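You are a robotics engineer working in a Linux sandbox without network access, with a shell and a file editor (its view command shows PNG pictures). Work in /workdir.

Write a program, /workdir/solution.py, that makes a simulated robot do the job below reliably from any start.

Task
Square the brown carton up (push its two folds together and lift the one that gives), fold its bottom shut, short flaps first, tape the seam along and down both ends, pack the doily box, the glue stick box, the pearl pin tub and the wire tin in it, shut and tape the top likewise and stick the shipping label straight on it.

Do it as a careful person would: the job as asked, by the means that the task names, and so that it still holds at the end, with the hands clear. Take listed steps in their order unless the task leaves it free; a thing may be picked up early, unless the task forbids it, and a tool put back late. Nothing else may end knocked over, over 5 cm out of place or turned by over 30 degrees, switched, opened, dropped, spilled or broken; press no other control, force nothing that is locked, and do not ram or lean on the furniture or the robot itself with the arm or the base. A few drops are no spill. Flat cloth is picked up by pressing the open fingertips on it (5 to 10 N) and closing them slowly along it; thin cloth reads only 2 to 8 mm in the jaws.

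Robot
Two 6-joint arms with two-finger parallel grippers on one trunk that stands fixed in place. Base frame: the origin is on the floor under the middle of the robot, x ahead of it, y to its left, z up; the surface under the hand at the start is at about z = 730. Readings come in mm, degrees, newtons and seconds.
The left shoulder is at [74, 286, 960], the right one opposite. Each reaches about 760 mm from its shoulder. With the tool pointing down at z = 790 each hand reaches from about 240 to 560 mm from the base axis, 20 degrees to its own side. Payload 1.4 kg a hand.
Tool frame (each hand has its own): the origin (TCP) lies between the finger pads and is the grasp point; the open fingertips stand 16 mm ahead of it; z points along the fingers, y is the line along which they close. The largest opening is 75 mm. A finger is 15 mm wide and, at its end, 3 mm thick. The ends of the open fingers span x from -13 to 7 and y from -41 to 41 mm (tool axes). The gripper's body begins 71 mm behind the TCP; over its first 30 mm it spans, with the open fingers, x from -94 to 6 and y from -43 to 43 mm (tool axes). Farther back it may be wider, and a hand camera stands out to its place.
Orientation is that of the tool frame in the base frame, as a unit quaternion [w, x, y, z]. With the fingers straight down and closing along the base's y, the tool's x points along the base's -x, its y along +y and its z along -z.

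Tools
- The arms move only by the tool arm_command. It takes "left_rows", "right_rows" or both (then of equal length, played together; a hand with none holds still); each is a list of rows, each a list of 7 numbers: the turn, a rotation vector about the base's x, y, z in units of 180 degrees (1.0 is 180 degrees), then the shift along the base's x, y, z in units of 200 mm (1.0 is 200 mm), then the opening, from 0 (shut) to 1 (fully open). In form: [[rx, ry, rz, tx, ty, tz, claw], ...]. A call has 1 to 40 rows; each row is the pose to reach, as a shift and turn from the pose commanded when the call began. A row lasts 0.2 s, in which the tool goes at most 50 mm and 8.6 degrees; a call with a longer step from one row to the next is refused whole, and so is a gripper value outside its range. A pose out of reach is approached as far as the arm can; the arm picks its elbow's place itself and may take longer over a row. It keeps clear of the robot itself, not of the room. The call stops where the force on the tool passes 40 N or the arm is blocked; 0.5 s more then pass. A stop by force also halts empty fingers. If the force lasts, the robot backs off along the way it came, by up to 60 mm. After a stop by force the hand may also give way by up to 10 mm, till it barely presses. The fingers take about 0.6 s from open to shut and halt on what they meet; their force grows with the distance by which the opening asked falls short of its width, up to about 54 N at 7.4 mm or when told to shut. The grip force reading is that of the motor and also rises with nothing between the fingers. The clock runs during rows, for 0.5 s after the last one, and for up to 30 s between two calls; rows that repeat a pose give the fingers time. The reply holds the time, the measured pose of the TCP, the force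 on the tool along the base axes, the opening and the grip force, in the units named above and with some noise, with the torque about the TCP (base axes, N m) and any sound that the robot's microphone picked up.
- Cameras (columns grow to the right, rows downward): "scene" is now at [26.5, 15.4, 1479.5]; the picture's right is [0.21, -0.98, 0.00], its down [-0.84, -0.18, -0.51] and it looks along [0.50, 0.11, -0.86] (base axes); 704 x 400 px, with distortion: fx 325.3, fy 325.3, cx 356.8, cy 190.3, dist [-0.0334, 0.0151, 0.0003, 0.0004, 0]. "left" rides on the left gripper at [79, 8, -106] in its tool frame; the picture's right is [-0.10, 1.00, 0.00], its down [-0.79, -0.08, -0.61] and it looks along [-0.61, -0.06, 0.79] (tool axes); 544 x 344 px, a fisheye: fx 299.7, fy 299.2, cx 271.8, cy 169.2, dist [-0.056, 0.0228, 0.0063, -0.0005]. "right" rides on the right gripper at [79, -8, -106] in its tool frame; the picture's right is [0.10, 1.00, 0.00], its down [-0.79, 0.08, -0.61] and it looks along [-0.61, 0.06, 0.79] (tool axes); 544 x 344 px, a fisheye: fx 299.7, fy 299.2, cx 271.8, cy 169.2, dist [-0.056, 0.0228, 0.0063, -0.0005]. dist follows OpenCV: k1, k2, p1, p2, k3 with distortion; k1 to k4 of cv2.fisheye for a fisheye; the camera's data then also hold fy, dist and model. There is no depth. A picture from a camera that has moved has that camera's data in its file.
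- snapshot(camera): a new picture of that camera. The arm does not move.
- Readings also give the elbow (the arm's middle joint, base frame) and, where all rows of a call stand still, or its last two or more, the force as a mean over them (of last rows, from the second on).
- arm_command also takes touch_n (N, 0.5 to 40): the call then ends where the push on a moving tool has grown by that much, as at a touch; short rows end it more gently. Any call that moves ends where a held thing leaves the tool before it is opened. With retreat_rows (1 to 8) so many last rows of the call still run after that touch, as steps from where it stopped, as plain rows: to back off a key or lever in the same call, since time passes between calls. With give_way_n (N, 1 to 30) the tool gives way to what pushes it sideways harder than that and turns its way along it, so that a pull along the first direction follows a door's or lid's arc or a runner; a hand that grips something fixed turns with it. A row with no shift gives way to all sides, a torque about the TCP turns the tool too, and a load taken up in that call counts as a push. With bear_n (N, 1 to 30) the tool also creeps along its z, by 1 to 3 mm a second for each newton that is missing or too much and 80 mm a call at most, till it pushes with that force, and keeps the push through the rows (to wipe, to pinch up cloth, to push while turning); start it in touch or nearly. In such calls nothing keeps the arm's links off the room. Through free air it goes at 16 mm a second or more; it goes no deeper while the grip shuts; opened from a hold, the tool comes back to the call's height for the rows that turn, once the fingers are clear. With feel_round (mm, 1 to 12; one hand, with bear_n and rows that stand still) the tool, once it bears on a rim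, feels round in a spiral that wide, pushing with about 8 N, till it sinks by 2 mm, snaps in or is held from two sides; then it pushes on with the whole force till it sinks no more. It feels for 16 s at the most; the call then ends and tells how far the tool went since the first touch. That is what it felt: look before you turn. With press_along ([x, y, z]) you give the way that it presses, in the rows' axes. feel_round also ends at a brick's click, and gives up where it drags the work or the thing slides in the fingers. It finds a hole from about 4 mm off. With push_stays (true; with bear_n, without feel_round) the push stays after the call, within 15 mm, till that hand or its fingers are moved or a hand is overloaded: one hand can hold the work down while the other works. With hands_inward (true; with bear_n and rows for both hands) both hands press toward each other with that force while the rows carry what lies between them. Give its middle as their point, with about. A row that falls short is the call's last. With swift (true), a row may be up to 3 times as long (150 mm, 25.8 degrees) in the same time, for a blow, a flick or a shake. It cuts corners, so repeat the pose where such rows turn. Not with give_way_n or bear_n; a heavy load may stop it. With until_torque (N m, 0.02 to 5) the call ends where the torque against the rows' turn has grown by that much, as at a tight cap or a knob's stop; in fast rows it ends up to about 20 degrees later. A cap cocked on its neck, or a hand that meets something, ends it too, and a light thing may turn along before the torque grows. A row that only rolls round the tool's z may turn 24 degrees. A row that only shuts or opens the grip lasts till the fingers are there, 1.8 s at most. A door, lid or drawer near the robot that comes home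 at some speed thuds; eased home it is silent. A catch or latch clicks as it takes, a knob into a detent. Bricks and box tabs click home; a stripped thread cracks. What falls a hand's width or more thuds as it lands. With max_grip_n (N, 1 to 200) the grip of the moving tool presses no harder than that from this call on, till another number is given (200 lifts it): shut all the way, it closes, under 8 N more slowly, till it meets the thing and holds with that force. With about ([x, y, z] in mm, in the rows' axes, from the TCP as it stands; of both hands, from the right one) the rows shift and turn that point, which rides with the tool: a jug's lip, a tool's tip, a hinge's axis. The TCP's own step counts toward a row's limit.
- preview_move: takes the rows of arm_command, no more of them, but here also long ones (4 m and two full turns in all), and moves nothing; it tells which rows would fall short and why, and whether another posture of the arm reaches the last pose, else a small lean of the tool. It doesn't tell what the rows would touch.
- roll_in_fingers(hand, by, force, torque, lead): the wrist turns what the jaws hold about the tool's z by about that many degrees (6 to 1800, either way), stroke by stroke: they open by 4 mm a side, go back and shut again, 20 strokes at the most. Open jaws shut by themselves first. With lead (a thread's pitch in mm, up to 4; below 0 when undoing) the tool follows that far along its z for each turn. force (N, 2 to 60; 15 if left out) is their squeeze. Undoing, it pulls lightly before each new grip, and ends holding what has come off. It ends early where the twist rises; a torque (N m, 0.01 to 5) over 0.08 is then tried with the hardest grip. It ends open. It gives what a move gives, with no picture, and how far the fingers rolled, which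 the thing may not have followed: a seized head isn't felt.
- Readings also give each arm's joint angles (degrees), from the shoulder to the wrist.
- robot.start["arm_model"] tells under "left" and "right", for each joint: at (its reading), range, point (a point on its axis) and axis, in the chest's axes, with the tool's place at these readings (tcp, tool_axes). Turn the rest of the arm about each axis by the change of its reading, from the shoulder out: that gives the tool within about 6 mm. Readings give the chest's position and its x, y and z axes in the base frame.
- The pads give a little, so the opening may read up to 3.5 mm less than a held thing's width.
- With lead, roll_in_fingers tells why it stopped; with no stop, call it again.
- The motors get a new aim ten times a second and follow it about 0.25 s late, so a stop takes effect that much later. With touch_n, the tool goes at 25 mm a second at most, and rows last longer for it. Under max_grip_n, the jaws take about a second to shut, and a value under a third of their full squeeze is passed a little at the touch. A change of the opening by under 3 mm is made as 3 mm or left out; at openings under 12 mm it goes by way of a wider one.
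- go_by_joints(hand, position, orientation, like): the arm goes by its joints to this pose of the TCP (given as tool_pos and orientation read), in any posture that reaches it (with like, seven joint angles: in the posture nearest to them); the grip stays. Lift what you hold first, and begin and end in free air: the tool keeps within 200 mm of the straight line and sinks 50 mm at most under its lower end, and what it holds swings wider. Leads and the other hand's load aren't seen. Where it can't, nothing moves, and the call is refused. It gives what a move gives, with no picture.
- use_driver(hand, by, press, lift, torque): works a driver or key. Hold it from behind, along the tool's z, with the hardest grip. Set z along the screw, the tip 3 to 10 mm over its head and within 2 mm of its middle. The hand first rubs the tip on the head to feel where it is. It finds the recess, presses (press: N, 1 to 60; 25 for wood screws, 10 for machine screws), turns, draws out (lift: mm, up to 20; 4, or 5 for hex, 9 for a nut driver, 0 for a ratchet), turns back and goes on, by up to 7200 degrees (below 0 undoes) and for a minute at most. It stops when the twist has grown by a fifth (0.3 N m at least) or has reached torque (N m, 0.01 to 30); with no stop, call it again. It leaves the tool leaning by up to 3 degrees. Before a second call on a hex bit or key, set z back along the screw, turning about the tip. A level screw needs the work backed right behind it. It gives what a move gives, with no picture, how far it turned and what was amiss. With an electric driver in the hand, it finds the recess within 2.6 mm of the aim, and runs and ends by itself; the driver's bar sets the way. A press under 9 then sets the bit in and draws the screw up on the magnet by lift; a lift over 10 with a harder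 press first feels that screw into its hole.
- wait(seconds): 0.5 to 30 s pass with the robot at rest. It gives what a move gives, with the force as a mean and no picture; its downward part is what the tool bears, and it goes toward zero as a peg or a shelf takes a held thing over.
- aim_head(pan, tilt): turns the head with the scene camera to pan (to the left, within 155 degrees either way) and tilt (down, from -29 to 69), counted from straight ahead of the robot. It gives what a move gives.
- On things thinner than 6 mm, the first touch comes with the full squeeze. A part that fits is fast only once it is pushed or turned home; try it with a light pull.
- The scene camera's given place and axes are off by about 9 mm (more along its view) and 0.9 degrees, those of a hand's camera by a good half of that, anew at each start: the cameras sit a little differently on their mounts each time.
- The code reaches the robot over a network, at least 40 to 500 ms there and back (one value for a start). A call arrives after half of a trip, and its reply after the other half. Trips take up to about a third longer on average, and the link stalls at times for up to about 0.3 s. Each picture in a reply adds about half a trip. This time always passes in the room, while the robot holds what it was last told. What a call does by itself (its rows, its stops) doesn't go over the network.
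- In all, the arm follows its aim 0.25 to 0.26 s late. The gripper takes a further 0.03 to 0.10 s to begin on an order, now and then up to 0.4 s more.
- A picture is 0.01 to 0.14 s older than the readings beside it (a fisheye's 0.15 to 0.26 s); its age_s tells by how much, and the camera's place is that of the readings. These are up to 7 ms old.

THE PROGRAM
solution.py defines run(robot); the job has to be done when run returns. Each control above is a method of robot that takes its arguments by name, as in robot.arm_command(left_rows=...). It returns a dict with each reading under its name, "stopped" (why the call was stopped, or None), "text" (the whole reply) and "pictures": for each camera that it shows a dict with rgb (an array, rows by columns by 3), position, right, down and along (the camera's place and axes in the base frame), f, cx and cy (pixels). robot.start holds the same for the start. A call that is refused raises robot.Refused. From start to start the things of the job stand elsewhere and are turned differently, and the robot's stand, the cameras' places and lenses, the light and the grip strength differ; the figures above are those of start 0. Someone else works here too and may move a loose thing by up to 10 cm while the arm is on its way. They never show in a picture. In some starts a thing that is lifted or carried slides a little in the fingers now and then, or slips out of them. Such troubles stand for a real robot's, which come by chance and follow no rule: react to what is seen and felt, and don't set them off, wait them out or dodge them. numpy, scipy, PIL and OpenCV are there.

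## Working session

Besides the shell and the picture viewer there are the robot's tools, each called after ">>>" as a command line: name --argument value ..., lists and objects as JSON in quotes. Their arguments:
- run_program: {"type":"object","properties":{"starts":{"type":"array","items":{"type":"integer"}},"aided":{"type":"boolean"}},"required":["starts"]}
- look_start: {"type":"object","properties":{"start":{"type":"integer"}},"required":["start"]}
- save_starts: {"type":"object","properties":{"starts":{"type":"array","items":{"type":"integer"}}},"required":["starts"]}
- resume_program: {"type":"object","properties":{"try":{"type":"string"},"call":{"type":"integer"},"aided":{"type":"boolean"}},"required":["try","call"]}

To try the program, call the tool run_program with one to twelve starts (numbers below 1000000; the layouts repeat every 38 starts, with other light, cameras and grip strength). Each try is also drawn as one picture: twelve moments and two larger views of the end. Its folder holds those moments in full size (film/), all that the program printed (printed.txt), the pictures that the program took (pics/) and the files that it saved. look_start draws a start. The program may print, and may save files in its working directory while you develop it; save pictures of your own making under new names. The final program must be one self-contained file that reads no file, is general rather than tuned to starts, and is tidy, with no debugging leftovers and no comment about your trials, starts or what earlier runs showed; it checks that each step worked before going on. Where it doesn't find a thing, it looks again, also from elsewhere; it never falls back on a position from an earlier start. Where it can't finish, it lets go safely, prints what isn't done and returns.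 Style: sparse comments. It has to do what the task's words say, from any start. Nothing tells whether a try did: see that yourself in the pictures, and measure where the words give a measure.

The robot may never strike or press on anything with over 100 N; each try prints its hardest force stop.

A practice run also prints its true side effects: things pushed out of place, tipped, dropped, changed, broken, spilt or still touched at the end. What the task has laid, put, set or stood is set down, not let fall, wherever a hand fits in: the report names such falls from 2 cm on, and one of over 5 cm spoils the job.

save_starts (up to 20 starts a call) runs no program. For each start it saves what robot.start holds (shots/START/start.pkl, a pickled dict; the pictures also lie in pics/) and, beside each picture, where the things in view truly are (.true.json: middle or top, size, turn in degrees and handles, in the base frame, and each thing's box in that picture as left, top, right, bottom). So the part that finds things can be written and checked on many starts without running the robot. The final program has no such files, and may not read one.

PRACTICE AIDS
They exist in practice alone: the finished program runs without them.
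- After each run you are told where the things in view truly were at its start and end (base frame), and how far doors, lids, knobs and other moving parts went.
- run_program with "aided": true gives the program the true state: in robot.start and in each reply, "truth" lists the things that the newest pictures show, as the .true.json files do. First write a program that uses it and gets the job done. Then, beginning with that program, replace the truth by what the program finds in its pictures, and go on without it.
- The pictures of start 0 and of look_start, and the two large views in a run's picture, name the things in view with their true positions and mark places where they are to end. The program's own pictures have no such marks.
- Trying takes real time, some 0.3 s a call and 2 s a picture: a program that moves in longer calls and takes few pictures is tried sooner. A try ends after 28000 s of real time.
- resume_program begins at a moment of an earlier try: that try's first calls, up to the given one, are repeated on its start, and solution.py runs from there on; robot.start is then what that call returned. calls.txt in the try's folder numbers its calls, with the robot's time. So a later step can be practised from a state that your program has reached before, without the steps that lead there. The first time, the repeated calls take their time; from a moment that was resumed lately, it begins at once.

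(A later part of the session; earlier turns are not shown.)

```bash
cd /workdir; cat dev/vision.py dev/shapes.py
```

```text
from room import *


def carton(centre, R, skew=90.0, upper=(0, 0, 0, 0), lower=(0, 0, 0, 0)):
    """The panels as (middle, half sides). R: length, width, tube axis; flaps: left, right, near, far."""
    u, v, w = R.T
    side = tilted(u, v, skew)
    out = tilted(u, v, skew - 90)
    walls = ((-u * LENGTH / 2, -out, side, WIDTH, SHORT_HEIGHT), (u * LENGTH / 2, out, side, WIDTH, SHORT_HEIGHT),
             (-side * WIDTH / 2, -v, u, LENGTH, HEIGHT), (side * WIDTH / 2, v, u, LENGTH, HEIGHT))
    panels = []
    for k, (at, normal, along, length, height) in enumerate(walls):
        middle = centre + at + normal * BOARD / 2
        panels.append([middle, along * (length / 2 + 0.7), w * (height / 2 + 2.5), normal * BOARD / 2])
        for end, angles in ((w, upper), (-w, lower)):
            d = tilted(end, -normal, angles[k])
            panels.append([middle + end * height / 2 + d * (FLAP + 2.5) / 2, along * (length / 2 - 2.8),
                           d * (FLAP - 2.5) / 2, tilted(normal, end, angles[k]) * BOARD / 2])
    return np.array(panels)


def lying(c, yaw, skew):
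    """The tube on its front wall, whose middle is at c."""
    u, v = axes(yaw)
    return carton(c + Z * BOARD + tilted(u, Z, skew) * WIDTH / 2, np.column_stack([u, Z, -v]), skew)


def upright(c, yaw, skew, level, flaps):
    """The carton with its upper hinges at this level."""
    lower = [0 if level == TALL else 90] * 4
    return carton(c + Z * (level - HEIGHT / 2), turn(Z, yaw), skew, flaps, lower)


def tipped(c, yaw, skew):
    """The carton on a long wall, with its shut end away from the robot."""
    u, v = axes(yaw)
    return carton(c + Z * (WIDTH / 2 + BOARD), np.column_stack([u, Z, -v]), skew, lower=[90] * 4)


def corners(panels):
    signs = np.array([(1, a, b, c) for a in (-1, 1) for b in (-1, 1) for c in (-1, 1)])
    return (signs @ panels).reshape(-1, 3)


def chroma(rgb):
    level = np.log(np.asarray(rgb, np.float32) + 6)
    return np.stack([level[..., 0] - level[..., 1], level[..., 2] - level[..., 1]], -1)


def hits(solids, origin, rays):
    """Distance along each ray to each box (inf for a miss)."""
    inverse = np.linalg.inv(solids[:, 1:])
    o = np.einsum('kj,kji->ki', origin - solids[:, 0], inverse)
    d = np.einsum('nj,kji->nki', rays, inverse) + 1e-12
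    a, b = (-1 - o) / d, (1 - o) / d
    enter, leave = np.minimum(a, b).max(2), np.maximum(a, b).min(2)
    return np.where((enter < leave) & (enter > 0), enter, np.inf)


def outline(cam, solids, spacing):
    """Points on the outline of the boxes: their box, place on it, pixel and outward normal."""
    index, local, along = [], [], []
    for k, solid in enumerate(solids):
        for axis in range(3):
            count = int(2 * np.linalg.norm(solid[1 + axis]) / spacing)
            for a, b in ((-1, -1), (-1, 1), (1, -1), (1, 1)):
                for t in (np.arange(count) + 0.5) / max(count, 1) * 2 - 1:
                    index.append(k)
                    local.append([1, *np.roll([t, a, b], axis)])
                    along.append(unit(solid[1 + axis]))
    index, local = np.array(index), np.array(local)
    pts = np.einsum('ni,nij->nj', local, solids[index])
    px = cam.project(pts)
    tangent = cam.project(pts + np.array(along)) - px
    normal = tangent[:, ::-1] * [1, -1] / (np.linalg.norm(tangent, axis=1)[:, None] + 1e-9)
    size = vec(*cam.rgb.shape[1::-1])
    seen = ((pts - cam.p) @ cam.R[:, 2] > 30) & (px > 4).all(1) & (px < size - 5).all(1)
    index, local, px, normal = index[seen], local[seen], px[seen], normal[seen]
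    if not len(px):
        return index, local, px, normal
    free = {s: np.all([np.isinf(hits(solids, cam.p, cam.rays(px + normal * s * d))).all(1) for d in (0.05, 3)], 0) for s in (1, -1)}
    keep = free[1] ^ free[-1]
    return index[keep], local[keep], px[keep], (normal * np.where(free[1], 1, -1)[:, None])[keep]


def find_edges(cam, px, normal, reach):
    """How far along each normal the thing's colour gives way to the table's, and whether it does."""
    d = np.arange(-reach - 4, reach + 4.01, 0.5)
    at = (px[:, None] + normal[:, None] * d[:, None]).astype(np.float32)
    f = cv2.remap(cam.warmth, at[..., 0], at[..., 1], cv2.INTER_LINEAR, borderValue=0.5)
    total = np.cumsum(np.clip(f, -0.1, 1.1), 1)
    n = f.shape[1] - 16
    inside, outside = (total[:, 5:5 + n] - total[:, 0:n]) / 5, (total[:, 15:15 + n] - total[:, 10:10 + n]) / 5
    score = np.where((inside > 0.68) & (outside < 0.28), inside - outside + 1 - 0.3 * np.abs(d[8:-8]) / reach, 0)
    best = score.argmax(1)
    rows = np.arange(len(px))
    window = f[rows[:, None], best[:, None] + np.arange(1, 16)]
    hi, lo = inside[rows, best][:, None], outside[rows, best][:, None]
    share = np.clip((window - lo) / np.maximum(hi - lo, 0.1), 0, 1)
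    return d[best + 8] + (share.sum(1) - 7.5) * 0.5, score[rows, best] > 0


def fit(cams, model, x, prior, reaches=(24, 12, 6, 3, 3), spacing=8.0):
    """model(x) gives the boxes and each camera's pose; prior(x) further residuals. Returns x and the share of good edges."""
    x = np.array(x, float)

    def place(x):
        solids, poses = model(x)
        for cam, (p, R) in zip(cams, poses):
            cam.p, cam.R = p, R
        return solids

    for reach in reaches:
        solids, marks, count = place(x), [], 0
        for cam in cams:
            index, local, px, normal = outline(cam, solids, spacing)
            count += len(px)
            if len(px):
                d, ok = find_edges(cam, px, normal, reach)
                marks.append((cam, index[ok], local[ok], (px + normal * d[:, None])[ok], normal[ok]))

        def residual(x):
            solids = place(x)
            return np.concatenate([((cam.project(np.einsum('ni,nij->nj', local, solids[index])) - px) * normal).sum(1)
                                   for cam, index, local, px, normal in marks] + [prior(x)])

        r = residual(x)
        n = len(r) - len(prior(x))
        J = np.column_stack([(residual(x + 0.01 * e) - r) / 0.01 for e in np.eye(len(x))])
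        step = np.zeros(len(x))
        for scale in np.geomspace(reach, max(0.6, reach / 6), 6):
            w = np.ones(len(r))
            w[:n] = 0.25 / (1 + ((r + J @ step)[:n] / scale) ** 2) ** 2
            step = -np.linalg.solve(J.T @ (J * w[:, None]) + 1e-9 * np.eye(len(x)), J.T @ (r * w))
        x += step
    r = residual(x)[:n]
    fit.last = marks, r, np.linalg.inv(J.T @ (J * w[:, None]) + 1e-9 * np.eye(len(x)))
    return x, np.sum(np.abs(r) < 1.5) / max(count, 1)
from vision import *
from scipy.ndimage import binary_fill_holes, map_coordinates

CELL = 4.0
GRID = np.stack(np.meshgrid(np.arange(60, 960, CELL), np.arange(-720, 640, CELL), [TABLE], indexing='ij'), -1)[:, :, 0]


def block(x, y, length, width, low, high):
    edge = np.linspace(-0.5, 0.5, 5)
    ring = [(a, b) for a in edge for b in edge if max(abs(a), abs(b)) == 0.5]
    return np.array([(x + a * length, y + b * width, z) for a, b in ring for z in (low, high)])


def drum(x, y, radius, low, high):
    return np.array([vec(x, y, z) + heading(a) * radius for a in range(0, 360, 15) for z in (low, high)])


# The convex coloured parts of each thing, in its own frame.
PARTS = {DOILIES: [('pink', block(0, 0, 105, 54, 0, 32))], GLUE: [('purple', block(0, 0, 108, 40, 0, 22))],
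         TUB: [('teal', drum(0, 0, 26, 27, 35))], TIN: [('yellow', drum(0, 0, 25.5, 0, 26))],
         GUN: [('teal', drum(36.5, 10, 36.5, 55, 55)), ('teal', block(-90, -17, 127, 20, 11, 47))],
         LABEL: [('white', block(0, 0, 76, 114, 75, 75))] * 2 + [('black', block(0, 26, 110, 108, 75, 75))],
         FLAT: [('card', block(70, 0, 347, 232, 0, 7))]}


def placed(name, x):
    T, at = turn(Z, x[2]).T, vec(x[0], x[1], TABLE)
    return [(colour, at + pts @ T) for colour, pts in PARTS[name]]


def climb(score, x, steps, finest):
    x, scale = np.array(x, float), 1.0
    best = score(x)
    while scale > finest:
        moved = False
        for step in np.diag(steps)[np.flatnonzero(steps)] * scale:
            for sign in (1, -1):
                while (value := score(x + sign * step)) > best + 1e-3:
                    x, best, moved = x + sign * step, value, True
        scale /= 1 if moved else 2
    return x


def table_tint(cams):
    """The colour of the bare table in one camera's pictures."""
    tints = []
    for cam in cams:
        px = np.stack(np.meshgrid(*(np.arange(0, n, 3) for n in cam.rgb.shape[1::-1])), -1)
        tint = chroma(cv2.blur(cam.rgb, (3, 3)))[::3, ::3]
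        good = (cam.rays(px)[..., 2] < -0.2) & (np.abs(cam.on_plane(px, TABLE)[..., :2] - (450, -50)) < (220, 400)).all(2)
        tints.append(tint[good & (cam.rgb[::3, ::3].mean(2) > 85) & (np.abs(tint).max(2) < 0.3)])
    tint = np.vstack(tints)
    warmth = tint[:, 0] - tint[:, 1]
    return np.median(tint[warmth < np.percentile(warmth, 10) + 0.08], 0)


def cells(points):
    """The map's row and column of each point."""
    index = np.rint((points[..., :2] - GRID[0, 0, :2]) / CELL).astype(int)
    return tuple(np.moveaxis(np.clip(index, 0, np.array(GRID.shape[:2]) - 1), -1, 0))


def room_in(mask):
    """For each cell of a map, how far it lies inside the mask."""
    return cv2.distanceTransform(np.pad(mask, 1).astype(np.uint8), cv2.DIST_L2, 5)[1:-1, 1:-1] * CELL


class View:
    """The colours in a picture, counted from the table's, for laying outlines over them."""

    def __init__(self, cam, reference):
        self.cam = cam
        self.tint = (chroma(cam.rgb) - reference).astype(np.float32)
        self.light = cam.rgb.mean(2, dtype=np.float32)
        soft = cv2.blur(self.tint, (3, 3))
        self.table = (soft[..., 0] - soft[..., 1] < 0.12) & (np.linalg.norm(soft, axis=2) < 0.2) & (self.light > 70)
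        self.level = float(np.median(self.light[self.table])) if self.table.sum() > 500 else 180.0
        self.table &= (self.light > self.level / 2) & (self.light < 249)
        self.dark = (self.light < self.level * 0.55) & (np.linalg.norm(soft, axis=2) < 0.36)
        self.shares, self.sums = {}, {}
        cam.warmth = (self.tint[..., 0] - self.tint[..., 1]) / 0.78

    def share(self, colour):
        """How much of each pixel has this colour; print on it counts with it."""
        if colour not in self.shares:
            if colour in ('white', 'black'):
                share = np.clip((self.light / self.level - 0.6) / 0.5, 0, 1) * (np.linalg.norm(self.tint, axis=2) < 0.4)
                share = 1 - share if colour == 'black' else share
            else:
                value, floor = self.measure(colour)
                peak = np.maximum(cv2.dilate(cv2.blur(value, (2, 2)), np.ones((5, 5))), floor)
                share = np.clip(value / peak * 1.5 - 0.25, 0, 1)
            if colour != 'black':
                solid = (share > 0.5).astype(np.uint8)
                solid = solid if colour == 'white' else cv2.morphologyEx(solid, cv2.MORPH_CLOSE, np.ones((3, 3)))
                solid = solid if colour == 'white' else binary_fill_holes(solid).astype(np.uint8)
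                share = np.maximum(share, cv2.erode(solid, np.ones((3, 3))))
            self.shares[colour] = share.astype(np.float32)
        return self.shares[colour]

    def measure(self, colour):
        """A value that is high on this colour, and the least that a clear patch of it has."""
        red, blue = self.tint[..., 0], self.tint[..., 1]
        lit = np.clip(self.light / 25 - 1, 0, 1)
        if colour == 'teal':
            return -red * lit, 0.3
        if colour == 'paper':
            return np.clip(0.62 - red + blue, 0, 0.3) * ~self.dark * (self.light > 0.8 * self.level), 0.3
        magenta = np.maximum(0.8 * red + 0.6 * blue, 0) * lit
        warm = np.maximum(0.5 * red - 0.87 * blue, 0) * lit
        weight = (magenta if colour in ('pink', 'purple') else warm) ** 4
        core = cv2.blur(self.tint * weight[..., None], (5, 5)) / (cv2.blur(weight, (5, 5)) + 1e-9)[..., None]
        if colour in ('pink', 'purple'):
            hue = np.degrees(np.arctan2(core[..., 1] + 0.1, core[..., 0] - 0.08))
            low, high = (-8, 33) if colour == 'pink' else (33, 80)
            return magenta * (low < hue) * (hue < high), 0.2
        hue, strength = np.degrees(np.arctan2(core[..., 1], core[..., 0])), np.linalg.norm(core, axis=2)
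        yellow = (-95 < hue) & (hue < -68) & (strength > 0.5)
        if colour == 'yellow':
            return warm * yellow, 0.6
        brown = warm * (-85 < hue) * (hue < -38) * ~yellow * ~self.dark
        return (np.maximum(brown - 0.55, 0), 0.22) if colour == 'tape' else (np.minimum(brown, 0.5), 0.46)

    def inside(self, colour, pts):
        """Within the outline of a convex body: pixels of that colour, pixels that are surely not, and all."""
        if colour not in self.sums:
            share = self.share(colour)
            bare = cv2.dilate(self.table.astype(np.uint8), np.ones((5, 5))) > 0
            against = (1 - share) * np.where(bare | (colour in ('white', 'black')), 1, np.where(self.dark, 0.05, 0.3))
            self.sums[colour] = [np.cumsum(np.pad(a, 1), 1) for a in (share, against)]
        hull = cv2.convexHull(self.cam.project(pts).astype(np.float32))[:, 0].astype(float)
        hull = np.vstack([hull, hull[:1]])
        along = np.r_[0, np.cumsum(np.linalg.norm(np.diff(hull, axis=0), axis=1))]
        at = np.union1d(along, np.linspace(0, along[-1], int(min(along[-1] / 1.5, 600)) + 2))
        x, y = (np.interp(at, along, hull[:, k]) for k in (0, 1))
        dy, x, y = np.diff(y), (x[1:] + x[:-1]) / 2, (y[1:] + y[:-1]) / 2
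        return vec(*(map_coordinates(a, [y + 1, x + 0.5], order=1, mode='nearest') @ dy for a in self.sums[colour]), x @ dy)

    def cover(self, parts):
        return sum(self.inside(colour, pts) for colour, pts in parts)

    def match(self, model, starts, steps, cost=lambda x: 0.0):
        """The x that puts the parts model(x) best on their colours."""
        def score(x):
            right, wrong, _ = self.cover(model(x))
            return right - wrong - cost(x)

        rough = [climb(score, x, steps, 0.4) for x in starts]
        return climb(score, max(rough, key=score), np.array(steps) / 4, 0.1)

    def blobs(self, colour, height, least=25):
        """The patches of a colour: their place at this height and their pixel count."""
        count, _, stats, middles = cv2.connectedComponentsWithStats((self.share(colour) > 0.5).astype(np.uint8))
        return [(self.cam.on_plane(middles[k], TABLE + height), stats[k, 4]) for k in range(1, count)
                if stats[k, 4] >= least and self.cam.rays(middles[k])[2] < -0.1]

    def plan(self, picture, height=0.0):
        """The picture as a map of the plane at this height."""
        px = self.cam.project(GRID + Z * height).astype(np.float32)
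        ahead = (GRID + Z * height - self.cam.p) @ self.cam.R[:, 2] > 30
        return cv2.remap(picture.astype(np.float32), px[..., 0], px[..., 1], cv2.INTER_LINEAR) * ahead

    def label_starts(self, allowed):
        """Where a white patch of the label's size has black on three sides."""
        white = self.plan(self.share('white'), 75)
        near = GRID[:45, :45] - GRID[22, 22] + Z * TABLE
        best = []
        for yaw in range(-180, 0, 10):
            feeder, label = (gaps(near, part[None]) for part in prisms(LABEL, 0 * Z, yaw))
            paper, rim = label < -2, (label > 4) & (feeder < -4)
            fit = cv2.filter2D(white, -1, paper / paper.sum() - rim / rim.sum()) * allowed(GRID)
            best.append((fit.max(), *GRID.reshape(-1, 3)[fit.argmax(), :2], yaw))
        return [max(best)[1:]]

    def worth(self, name, x):
        """From 0 to 1: how well the picture shows the thing at this place."""
        parts = placed(name, x)
        right, wrong, area = self.cover(parts[:1] if name == LABEL else parts)
        if name == LABEL:
            black, _, top = self.inside(*parts[2])
            return right / area * min(1, black / top / 0.36)
        return (right + (area - right - wrong) / 4) / area

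    def refine(self, name, starts):
        return self.match(lambda x: placed(name, x), starts, (6, 6, 0 if name in ROUND else 6))

    def locate(self, name, allowed):
        """The likeliest place (x, y, yaw) of a thing on the table, after its worth."""
        if name == LABEL:
            x = self.refine(name, self.label_starts(allowed))
            return self.worth(name, x), x
        colour, pts = PARTS[name][0]
        middle = pts.mean(0)
        turns = (0,) if name in ROUND else range(0, 360, 40) if name == GUN else range(-160, 0, 45)
        found = [(0.0, np.zeros(3))]
        for at, count in self.blobs(colour, middle[2]):
            starts = [vec(*(at - turn(Z, yaw) @ middle)[:2], yaw) for yaw in turns]
            if allowed(at) and 0.25 < count / self.inside(*placed(name, starts[0])[0])[2] < 1.9:
                x = self.refine(name, starts)
                explained = min(1, self.inside(*placed(name, x)[0])[0] / count * 1.15)
                found.append((self.worth(name, x) * explained ** 2, x))
        worth, x = max(found, key=lambda f: f[0])
        if name == FLAT and wrap(x[2]) > 0:
            x = x + vec(*(heading(x[2]) * WIDTH)[:2], 180)
        return worth, vec(*x[:2], wrap(x[2]))
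```

```bash
cd /workdir; cat dev/eyes.py dev/dbg.py
```

```text
from shapes import *

HOME = {'left': (vec(280, 410, 1000), down(0, 15)), 'right': (vec(270, -440, 1000), down(0, 15))}
AHEAD = (0, 60)
ARM_SPREAD = vec(1.2, 0.6, 1, 3, 2, 2, 9, 9, 4, 0.5, 0.5, 1)
LENS_SPREAD = {'scene': vec(9, 9, 12, 0.9, 0.9, 0.9), 'left': vec(5, 5, 6, 0.5, 0.5, 0.5), 'right': vec(5, 5, 6, 0.5, 0.5, 0.5)}
POSTURES = {
    'left': ((350, 140, 890, 20, -25, -40), (260, -90, 870, 10, 10, -45), (250, -90, 950, -5, 5, -20),
             (300, 90, 850, -60, 30, 0), (370, -120, 850, -80, 50, -10), (380, 140, 870, -80, 25, -15),
             (410, 30, 870, -85, -20, 40), (380, 20, 860, -65, 55, 30)),
    'right': ((360, -110, 850, 35, 55, 25), (330, -210, 880, 30, 10, 25), (260, 150, 920, -45, 35, 45),
              (280, 20, 920, -20, -15, 40), (250, -30, 970, -40, -15, 5), (260, -230, 940, -45, 15, 45),
              (400, -50, 860, -30, 50, 0), (300, -250, 940, 40, 0, -45))}
OPEN, SPRUNG, SHUT = (0, 0, 0, 0), (90, 90, 50, 50), (90, 90, 90, 90)


def place(x):
    return vec(x[0], x[1], TABLE), float(x[2])


def apart(a, b, period=360):
    """Between two places: the distance and the turn."""
    return vec(np.linalg.norm((a[0] - b[0])[:2]), abs(wrap(a[1] - b[1], period)))


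class Eyes:
    def __init__(self, rig):
        self.rig = rig
        self.head = None
        self.tints = {}
        self.places = {}
        self.bare = self.extent = np.ones(GRID.shape[:2], bool)

    def view(self, name):
        cam = self.rig.snap(name)
        if name not in self.tints:
            self.tints[name] = table_tint([cam])
        return View(cam, self.tints[name])

    def look(self, way=AHEAD):
        if way != self.head:
            self.head = way
            self.rig.state = self.rig.robot.aim_head(pan=float(way[0]), tilt=float(way[1]))
        return self.view('scene')

    def on_table(self, points):
        return room_in(~self.extent)[cells(points)] < 25

    def blocks(self, *but):
        return np.vstack([prisms(name, *at) for name, at in self.places.items() if name not in but])

    def map_table(self, view):
        """Finds where the table is bare, how far it extends and where the poster stands on it."""
        bare = cv2.morphologyEx((view.plan(view.table) > 0.5).astype(np.uint8), cv2.MORPH_OPEN, np.ones((3, 3)))
        _, patch = cv2.connectedComponents(bare)
        middle = np.bincount(patch[(np.abs(GRID[..., :2] - (450, -50)) < (170, 350)).all(2) & (bare > 0)])
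        self.bare = np.isin(patch, np.flatnonzero(middle > 150))
        hull = cv2.convexHull(cv2.findNonZero(self.bare.astype(np.uint8)))
        self.extent = cv2.fillConvexPoly(np.zeros_like(bare), hull, 1) > 0
        pale = view.plan((view.light > 0.8 * view.level) & ~view.table & (np.linalg.norm(view.tint, axis=2) < 0.36)) > 0.5
        pale = cv2.morphologyEx((pale & (room_in(self.extent) > 8)).astype(np.uint8), cv2.MORPH_OPEN, np.ones((3, 3)))
        count, patch, stats, _ = cv2.connectedComponentsWithStats(pale)
        if count > 1 and stats[1:, 4].max() * CELL ** 2 > 15000:
            pts = GRID[patch == 1 + stats[1:, 4].argmax()]
            yaw = wrap(cv2.minAreaRect(pts[:, :2].astype(np.float32))[2], 90)
            u, v = axes(yaw)
            foot = pts[pts @ u < (pts @ u).min() + 40]
            self.places[POSTER] = u * (foot @ u).min() + v * ((foot @ v).min() + (foot @ v).max()) / 2 + Z * TABLE, yaw

    def note(self, view, name):
        """Looks for a thing in a picture and keeps its place."""
        worth, x = view.locate(name, self.on_table)
        if worth > (0.5 if name == GUN else 0.62):
            self.places[name] = place(x)
            return True
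        return False

    def survey(self, names):
        view = self.look()
        self.map_table(view)
        for name in names:
            if not self.note(view, name):
                self.find(name)

    def find(self, name):
        """With the head first, then with the hands' cameras from above."""
        for way in (AHEAD, (30, 55), (-30, 55)):
            if self.note(self.look(way), name):
                return self.places[name]
        for h, side in (('left', 1), ('right', -1))[::1 if name in (DOILIES, GLUE, LABEL) else -1]:
            for x, y, yaw, pitch in ((420, 280, 0, 5), (470, 130, -20, 0), (330, 300, 0, -25)):
                self.rig.follow({h: [(*self.rig.eased(h, vec(x, y * side, 1030), down(yaw * side, pitch)), 75)]}, step=45)
                if found := self.note(self.view(h), name):
                    break
            self.rig.follow({h: [HOME[h]]}, step=45)
            if found:
                return self.places[name]
        raise Stuck(f"the {name} can't be found")

    def confirm(self, h, name, trust=0.6):
        """Checks with a hand's camera that a thing is still at its place, and corrects that a little."""
        view = self.view(h)
        c, yaw = self.places[name]
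        x = view.refine(name, [vec(*c[:2], yaw)])
        right, wrong, area = view.cover(placed(name, x)[:2 if name == LABEL else None])
        shift, turned = apart(place(x), (c, yaw))
        if right < 0.12 * area or wrong > 0.3 * right or shift > 16 or turned > 10:
            raise Upset(f'the {name} has moved')
        self.places[name] = place(vec(*c[:2], yaw) * (1 - trust) + x * trust)
        return self.places[name]

    def calibrate(self):
        """Pictures of the flat carton from many postures tell where the hands and cameras truly are."""
        rig = self.rig
        c, yaw = self.find(FLAT)
        cams = [self.look(way).cam for way in ((-25, 55), (20, 66), AHEAD)]
        shift = np.clip(c + 70 * heading(yaw) - (380, -80, TABLE), (-30, -70, 0), (50, 60, 0))
        for h in HANDS:
            own = []
            for posture in POSTURES[h]:
                rig.move(h, *rig.eased(h, posture[:3] + shift, down(*posture[3:]), 4), 75, step=45, spin=8)
                own.append(rig.snap(h))
            rig.follow({h: [HOME[h]]}, step=45, spin=8)
            self.tints[h] = table_tint(own)
            cams += [View(cam, self.tints[h]).cam for cam in own]
        if max(apart(self.find(FLAT), (c, yaw))) > 4:
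            raise Upset('the carton has moved')
        self.solve(cams, c, yaw)

    def solve(self, cams, c, yaw):
        rig = self.rig
        names = ('scene', *HANDS)
        spread = np.concatenate([vec(30, 30, 10), *(LENS_SPREAD[n] for n in names), ARM_SPREAD, ARM_SPREAD])

        def split(x):
            return dict(zip(names, x[3:21].reshape(3, 6))), dict(zip(HANDS, x[21:].reshape(2, 12)))

        def model(x):
            lens, arm = split(x)
            return (lying(c + vec(*x[:2], 0), yaw + x[2], 2.1),
                    [rig.viewpoint(cam, lens[cam.name], arm.get(cam.name)) for cam in cams])

        x, share = fit(cams, model, np.zeros(45), lambda x: x / spread, (80, 55, 35, 20, 12, 6, 3, 3))
        if share < 0.25:
            raise Upset("the pictures of the carton don't agree")
        rig.lens_error, arm = split(x)
        for h in HANDS:
            rig.kin[h].error = arm[h]
            rig.aim[h] = rig.kin[h].true(*rig.order[h])
        return x, share

    def carton(self, shape, guesses, loose=(), view=None):
        """Fits shape(c, yaw, skew, further values) to the head's picture.

        guesses: (c, yaw, skew) to begin from; loose: the further values as they are expected.
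        Returns c, yaw, skew, these values and how well the outline agrees (0 to 1).
        """
        view = view or self.look()

        def model(x):
            return [('card', corners(shape(*place(x), x[3], *([x[4:]] if len(loose) else []))))]

        def cost(x):
            return np.sum((x[4:] - loose) ** 2) / 60 + 50 * max(0, 2 - x[3])

        starts = [vec(*c[:2], yaw, skew, *loose) for c, yaw, skew in guesses]
        x = view.match(model, starts, (8, 8, 5, 6) + (0,) * len(loose), cost)
        if len(loose):
            x = view.match(model, [x], (2, 2, 1, 2) + (8,) * len(loose), cost)
        pts = model(x)[0][1]
        right, wrong, area = view.inside('card', pts)
        middle = pts.mean(0)
        spill = view.inside('card', middle + (pts - middle) * 1.15)[0] - right
        return *place(x), x[3], x[4:], 1 - (wrong + spill) / (0.2 * area) if right > 0.25 * area else 0.0

    def expect(self, shape, c, yaw, skew, slack=12):
        """Checks, with the hands already near, that the carton is still at its place."""
        view = self.look()
        x = view.match(lambda x: [('card', corners(shape(*place(x), skew)))], [vec(*c[:2], yaw)], (6, 6, 3),
                       lambda x: 2 * np.hypot(*(x[:2] - c[:2])) + 2 * abs(x[2] - yaw))
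        if (apart(place(x), (c, yaw)) > vec(slack, slack / 1.5)).any():
            raise Upset('the carton has moved')
        return x
from eyes import *
import pickle, os, json
np.set_printoptions(precision=1, suppress=True, linewidth=200)
class Halt(Exception): pass
class Spy:
    """Wraps the robot: logs each call, keeps truth."""
    def __init__(s, robot):
        s.r=robot; s.start=robot.start; s.Refused=robot.Refused; s.quiet=False; s.strict=False; s.n=0; s.truth={}; s.log=[]
        s._t(robot.start)
    def _t(s,r):
        for t in r.get('truth',[]) or []: s.truth[t['name']]=t
    def __getattr__(s,name):
        f=getattr(s.r,name)
        def g(**k):
            r=f(**k); s.n+=1; s._t(r)
            s.log.append((s.n,name,k,{a:b for a,b in r.items() if a not in('pictures','text')}))
            if r.get('heard'): print(f'  #{s.n} HEARD',r['heard'])
            if name not in('snapshot','preview_move') and (not s.quiet or any('out of reach' in a for a in r) or (r['stopped'] and not (s.quiet==2 and 'as much as was asked' in r['stopped']))):
                hs=[h for h in HANDS if h+'_rows' in k or k.get('hand')==h]
                o={a:b for a,b in k.items() if not a.endswith('_rows') and a not in ('like','position','orientation','hand')}
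                line=f'  #{s.n} {name[:4]} {o if o else ""} '
                for h in hs:
                    line+=f"{h[0].upper()} {np.array(r[h+'_tool_pos'])} F{np.array(r[h+'_ft_force'])} o{r[h+'_opening']} g{r[h+'_finger_force']} "
                known=('left_','right_','chest','head','time','text','truth','pictures','stopped')
                ex={a:b for a,b in r.items() if not a.startswith(known) and 'joints allow' not in a}
                print(line, (r['stopped'] or '').replace('; the commanded pose now lies on the row\'s line, as far along as the tool got',' [line]').replace('the force on the tool changed by as much as was asked','touch'), ex or '')
            if getattr(s,'strict',0) is True and name=='arm_command' and (any('out of reach' in a for a in r) or (r['stopped'] and 'as much as was asked' not in r['stopped'] and 'held thing' not in r['stopped'])): raise Halt()
            return r
        return g
    def show(s,*keys):
        for n,t in s.truth.items():
            if any(k in n for k in keys):
                print('   T',n.replace('brown carton','bc'),t.get('centre',t.get('top')),{a:t[a] for a in ('yaw','tilt','now','size') if a in t})
    def dump(s,name='log.pkl'):
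        pickle.dump(s.log,open(name,'wb'))
def load_cam(path):
    d=json.load(open(path+'.json')); d['rgb']=cv2.imread(path+'.png')[...,::-1]
    return Camera(d)
def camera_pose(h, at, target, up):
    """tool pose such that the hand camera stands at `at`, looking at target, picture-up (toward the fingertips' side) near `up`"""
    s=1 if h=='left' else -1
    Rc=Rot.from_matrix(np.column_stack([[-0.10*s,1,0],[-0.79,-0.08*s,-0.61],[-0.61,-0.06*s,0.79]])).as_matrix()
    a=unit(np.array(target,float)-at); d=-unit(up-a*np.dot(a,up))
    R=np.column_stack([np.cross(d,a),d,a])@Rc.T
    return at-R@vec(79,8*s,-106),R
def rectify(cam,z,x0,x1,y0,y1,s=2.0,grid=50):
    xs=np.arange(x1,x0,-1/s); ys=np.arange(y1,y0,-1/s)
    P=np.stack([*np.meshgrid(xs,ys,indexing='ij'),np.full((len(xs),len(ys)),z)],-1)
    px=cam.project(P).astype(np.float32)
    im=cv2.remap(np.ascontiguousarray(cam.rgb[...,::-1]),px[...,0],px[...,1],cv2.INTER_CUBIC)
    if grid:
        ov=im.copy()
        for x in np.arange(math.ceil(x0/grid)*grid,x1,grid):
            r=int((x1-x)*s); cv2.line(ov,(0,r),(im.shape[1],r),(255,255,255),1); cv2.putText(im,str(int(x)),(0,r-2),0,0.4,(0,0,255),1); cv2.putText(ov,str(int(x)),(0,r-2),0,0.4,(0,0,255),1)
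        for y in np.arange(math.ceil(y0/grid)*grid,y1,grid):
            c=int((y1-y)*s); cv2.line(ov,(c,0),(c,im.shape[0]),(255,255,255),1); cv2.putText(im,str(int(y)),(c+1,10),0,0.4,(0,0,255),1); cv2.putText(ov,str(int(y)),(c+1,10),0,0.4,(0,0,255),1)
        im=cv2.addWeighted(im,0.6,ov,0.4,0)
    return im
def tile(ims,c):
    H=max(i.shape[0] for i in ims); W=max(i.shape[1] for i in ims); rows=(len(ims)+c-1)//c
    m=np.zeros((rows*H,c*W,3),np.uint8)
    for k,i in enumerate(ims): m[k//c*H:k//c*H+i.shape[0],k%c*W:k%c*W+i.shape[1]]=i
    return m

def carton_state(robot):
    T=robot.truth; o=[]
    c=T.get('brown carton')
    if c: o.append(f"c{[round(x) for x in c['centre']]} y{c['yaw']:.0f} t{c['tilt']}")
    for n,t in sorted(T.items()):
        if 'now' in t and abs(t['now'])>1.5 and 'back wall' not in n and 'right wall' not in n: o.append(''.join(w[0] for w in n.split()[2:])+f"={t['now']:.0f}")
    print('   T',' '.join(o))

def begin(robot, ck=None):
    """ck: 'run/name' of a checkpoint saved by mark()"""
    import glob
    robot=Spy(robot); extra={}
    if not ck: return robot,Rig(robot),extra
    run,name=ck.split('/')
    d=pickle.load(open(glob.glob(f'/workdir/runs/{run}_*')[0]+f'/ck_{name}.pkl','rb'))
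    g=Rig.__new__(Rig); g.__dict__.update(d['rig']); g.robot=robot
    for k in g.kin.values(): k.__dict__.setdefault('load',(0.0,Z*0))
    if 'left_tool_pos' in robot.start: g.state=robot.start
    robot.n,extra=d['n'],d['extra']
    robot.truth={**d['truth'],**robot.truth}
    return robot,g,extra
def mark(g,name,**extra):
    rig={k:v for k,v in g.__dict__.items() if k!='robot'}; rig['state']={k:v for k,v in g.state.items() if k!='pictures'}
    pickle.dump(dict(rig=rig,n=g.robot.n,extra=extra,truth=g.robot.truth),open(f'ck_{name}.pkl','wb'))
    print('CK',name,'call',g.robot.n)

def offline_kin(s=2):
    st=pickle.load(open(f'/workdir/shots/{s}/start.pkl','rb'))
    return {h:Kinematics(st['arm_model'][h],np.array(st['chest position'])) for h in HANDS}

def hand_points(jaws=75):
    g=jaws/2; P=[]
    for s in(-1,1):
        for x,z,t in((7,16,3),(-8,16,3),(-29,-5,10),(-50,-27,16),(-72,-36,19),(-94,-45,23),(-94,-60,23),(7,-60,23),(7,-48,23),(7,-16,13)):
            P+=[(x,s*g,z),(x,s*(g+t),z)]
        P+=[(x,s*43,z) for x in(-94,-44,6) for z in(-60,-82)]
        P+=[(95,s*20,-119),(79,s*20,-103),(79,s*20,-135),(40,0,-117)]
    P+=[(-44+30*math.cos(a),30*math.sin(a),z) for a in np.arange(0,6.2,.785) for z in(-120,-165,-210)]
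    return np.array(P,float)
def plate_clear(p,R,jaws=75):
    P=p+hand_points(jaws)@R.T
    return np.maximum(P[:,0]-160,P[:,2]-862).min()
def check(K,h,poses,jaws=75):
    return (round(min(K[h].margin(*w[:2]) for w in poses)),round(min(plate_clear(*w[:2],jaws) for w in poses)))

class TruthEyes(Eyes):
    def __init__(s,g): s.g=s.rig=g; s.r=g.robot
    def flat(s):
        s.g.snap('scene')
        if 'brown carton' not in s.r.truth: s.r.aim_head(pan=0,tilt=60); s.g.snap('scene')
        T=s.r.truth; t=T['brown carton']; yaw=t['yaw']
        if 'brown carton left top flap' in T and 'brown carton right top flap' in T:
            yaw=bearing(np.subtract(T['brown carton right top flap']['centre'],T['brown carton left top flap']['centre']))
        return vec(*t['centre'][:2],730),yaw
    def gun(s):
        s.look(-35,58); t=s.r.truth['teal tape gun']; print('   gun',t['centre'],t['yaw'],t['tilt']); return vec(*t['centre']),t['yaw']
    def note(s,t):
        print(t,end=''); carton_state(s.r)
    def standing(s,snap=True):
        if snap: s.g.snap('scene')
        T=s.r.truth; t=T['brown carton']; skew=T['brown carton left wall']['now']
        if t['centre'][2]<800: return vec(*t['centre'][:2],730)-heading(t['yaw']+180-skew)*71.75,t['yaw'],180-skew
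        c=vec(*t['centre'][:2],730)+heading(t['yaw']+skew)*71.75
        return c,t['yaw'],skew

def arm_spheres(kin,p,R,jaws):
    q,P=kin.solve(p,R)
    if q is None: return None
    _,_,ax,_=kin.forward(q); s,el,j4,w=P; d=unit(w-j4); n=ax[1]; a5=np.cross(d,n)
    L=lambda a,b,k: [a+(b-a)*t for t in np.linspace(0,1,k)]
    o=[(c,33.3) for c in L(w+a5*68+d*5.6,w+d*5.6,3)]+[(c,36) for c in L(j4,el,6)]+[(j4+n*s*12+a5*3.6,43.3) for s in(-1,1)]
    o+=[(c,24) for c in L(w,p+R@vec(-44,0,-100),4)]+[(p+R@vec(a,s*40,-69),5) for a in np.linspace(-87,-3,4) for s in(-1,0,1)]
    o+=[(c,6) for s in(-1,1) for c in L(p+R@vec(0,s*(jaws/2+2),8),p+R@vec(-15,s*(jaws/2+12),-45),3)+[p+R@vec(-50,s*(jaws/2+12),-40),p+R@vec(-84,s*(jaws/2+12),-50)]]
    o+=[(p+R@vec(79,0,-119),16),(p+R@vec(40,0,-117),10),(p+R@vec(-88,0,-100),10)]
    return np.array([a for a,b in o]),np.array([b for a,b in o])
GUN_SPHERES=np.array([(x,-17,0,17) for x in range(-145,-20,20)]+[(36.5+36*math.cos(a),10+36*math.sin(a),z,17) for a in np.arange(0,6.2,.785) for z in(-12,12)]+[(140.5,-49.5,z,13) for z in(-16,16)]+[(105,-30,z,13) for z in(-16,16)])
def arm_gap(K,left,right):
    A=arm_spheres(K['left'],*left);B=arm_spheres(K['right'],*right)
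    if A is None or B is None: return -99
    if K['right'].load[0]>4:
        from job import BACK_GRIP
        B=np.vstack([B[0],right[0]+(GUN_SPHERES[:,:3]-BACK_GRIP[0])@BACK_GRIP[1]@right[1].T]),np.r_[B[1],GUN_SPHERES[:,3]]
    return (np.linalg.norm(A[0][:,None]-B[0],axis=2)-A[1][:,None]-B[1]).min()
class DryRig(Rig):
    """Checks commanded poses without a robot."""
    def __init__(s,start=2,verbose=True):
        s.kin=offline_kin(start); s.aim=dict(HOME); s.jaws={h:75. for h in HANDS}; s.verbose=verbose; s.worst=[99,999,999]; s.state={'right_moment':0}; s.robot=None
    def pose(s,h): return s.aim[h]
    def force(s,h): return Z*0
    def opening(s,h): return s.jaws[h]
    def snap(s,c): pass
    def wait(s,t): pass
    def play(s,tracks,**o):
        m={h:99 for h in tracks}; gap=999; pl=999
        for i in range(len(next(iter(tracks.values())))):
            for h,t in tracks.items():
                s.aim[h],s.jaws[h]=t[i][:2],t[i][2]; m[h]=min(m[h],s.kin[h].margin(*t[i][:2])); pl=min(pl,plate_clear(*t[i]))
            gap=min(gap,arm_gap(s.kin,*[(*s.aim[h],s.jaws[h]) for h in HANDS]))
        s.worst=[min(s.worst[0],*m.values()),min(s.worst[1],gap),min(s.worst[2],pl)]
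        if s.verbose and (s.verbose>1 or min(m.values())<8 or gap<15 or pl<15):
            import inspect
            f=[x for x in inspect.stack() if x.filename.endswith(('job.py','solution.py')) or 'tmp/' in x.filename]
            print('  ',' < '.join(f'{x.function}:{x.lineno}' for x in f[:2]),{h[0]:round(v) for h,v in m.items()},'gap',round(gap),'plate',round(pl))
class NoEyes:
    def note(s,t): pass

TRUTH_NAME={DOILIES:DOILIES,GLUE:GLUE,TUB:TUB,TIN:TIN,GUN:'teal tape gun',LABEL:LABEL}
def _find(s,name):
    if s.r is not None:
        s.look(*((25,58) if name in (DOILIES,GLUE,LABEL) else (-20,55)))
        for n,k in TRUTH_NAME.items():
            if k in s.r.truth and (n not in SIZE or s.r.truth[k]['centre'][2]<731+SIZE[n][2]/2+2): s.places[n]=(vec(*s.r.truth[k]['centre'][:2],730),s.r.truth[k]['yaw'])
            else: s.places.pop(n,None)
    return s.places[name]
def _blocks(s,*but): return np.vstack([prisms(n,*p) for n,p in s.places.items() if n not in but])
TruthEyes.find=_find; TruthEyes.blocks=_blocks; TruthEyes.places={}
def _items(s):
    c,yaw,sk=s.standing(False); u,v=axes(yaw); o=f'   carton {c[:2]} {yaw}'
    for n in SIZE:
        t=s.r.truth.get(n)
        if t and np.linalg.norm(t['centre'][:2]-c[:2])<120: d=t['centre']-c; o+=f" | {n.split()[0]} {d@u:.0f},{d@v:.0f},{d[2]:.0f} y{wrap(t['yaw']-yaw,180):.0f} t{t['tilt']}"
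    print(o)
TruthEyes.items=_items
class DryEyes(TruthEyes):
    def __init__(s,start=2):
        import sys; sys.path.insert(0,'/workdir/tmp'); from things import things
        T=things(start); s.r=None; s.places={n:(vec(*T[k]['centre'][:2],730),T[k]['yaw']) for n,k in TRUTH_NAME.items() if k in T}
    def note(s,t): pass
```

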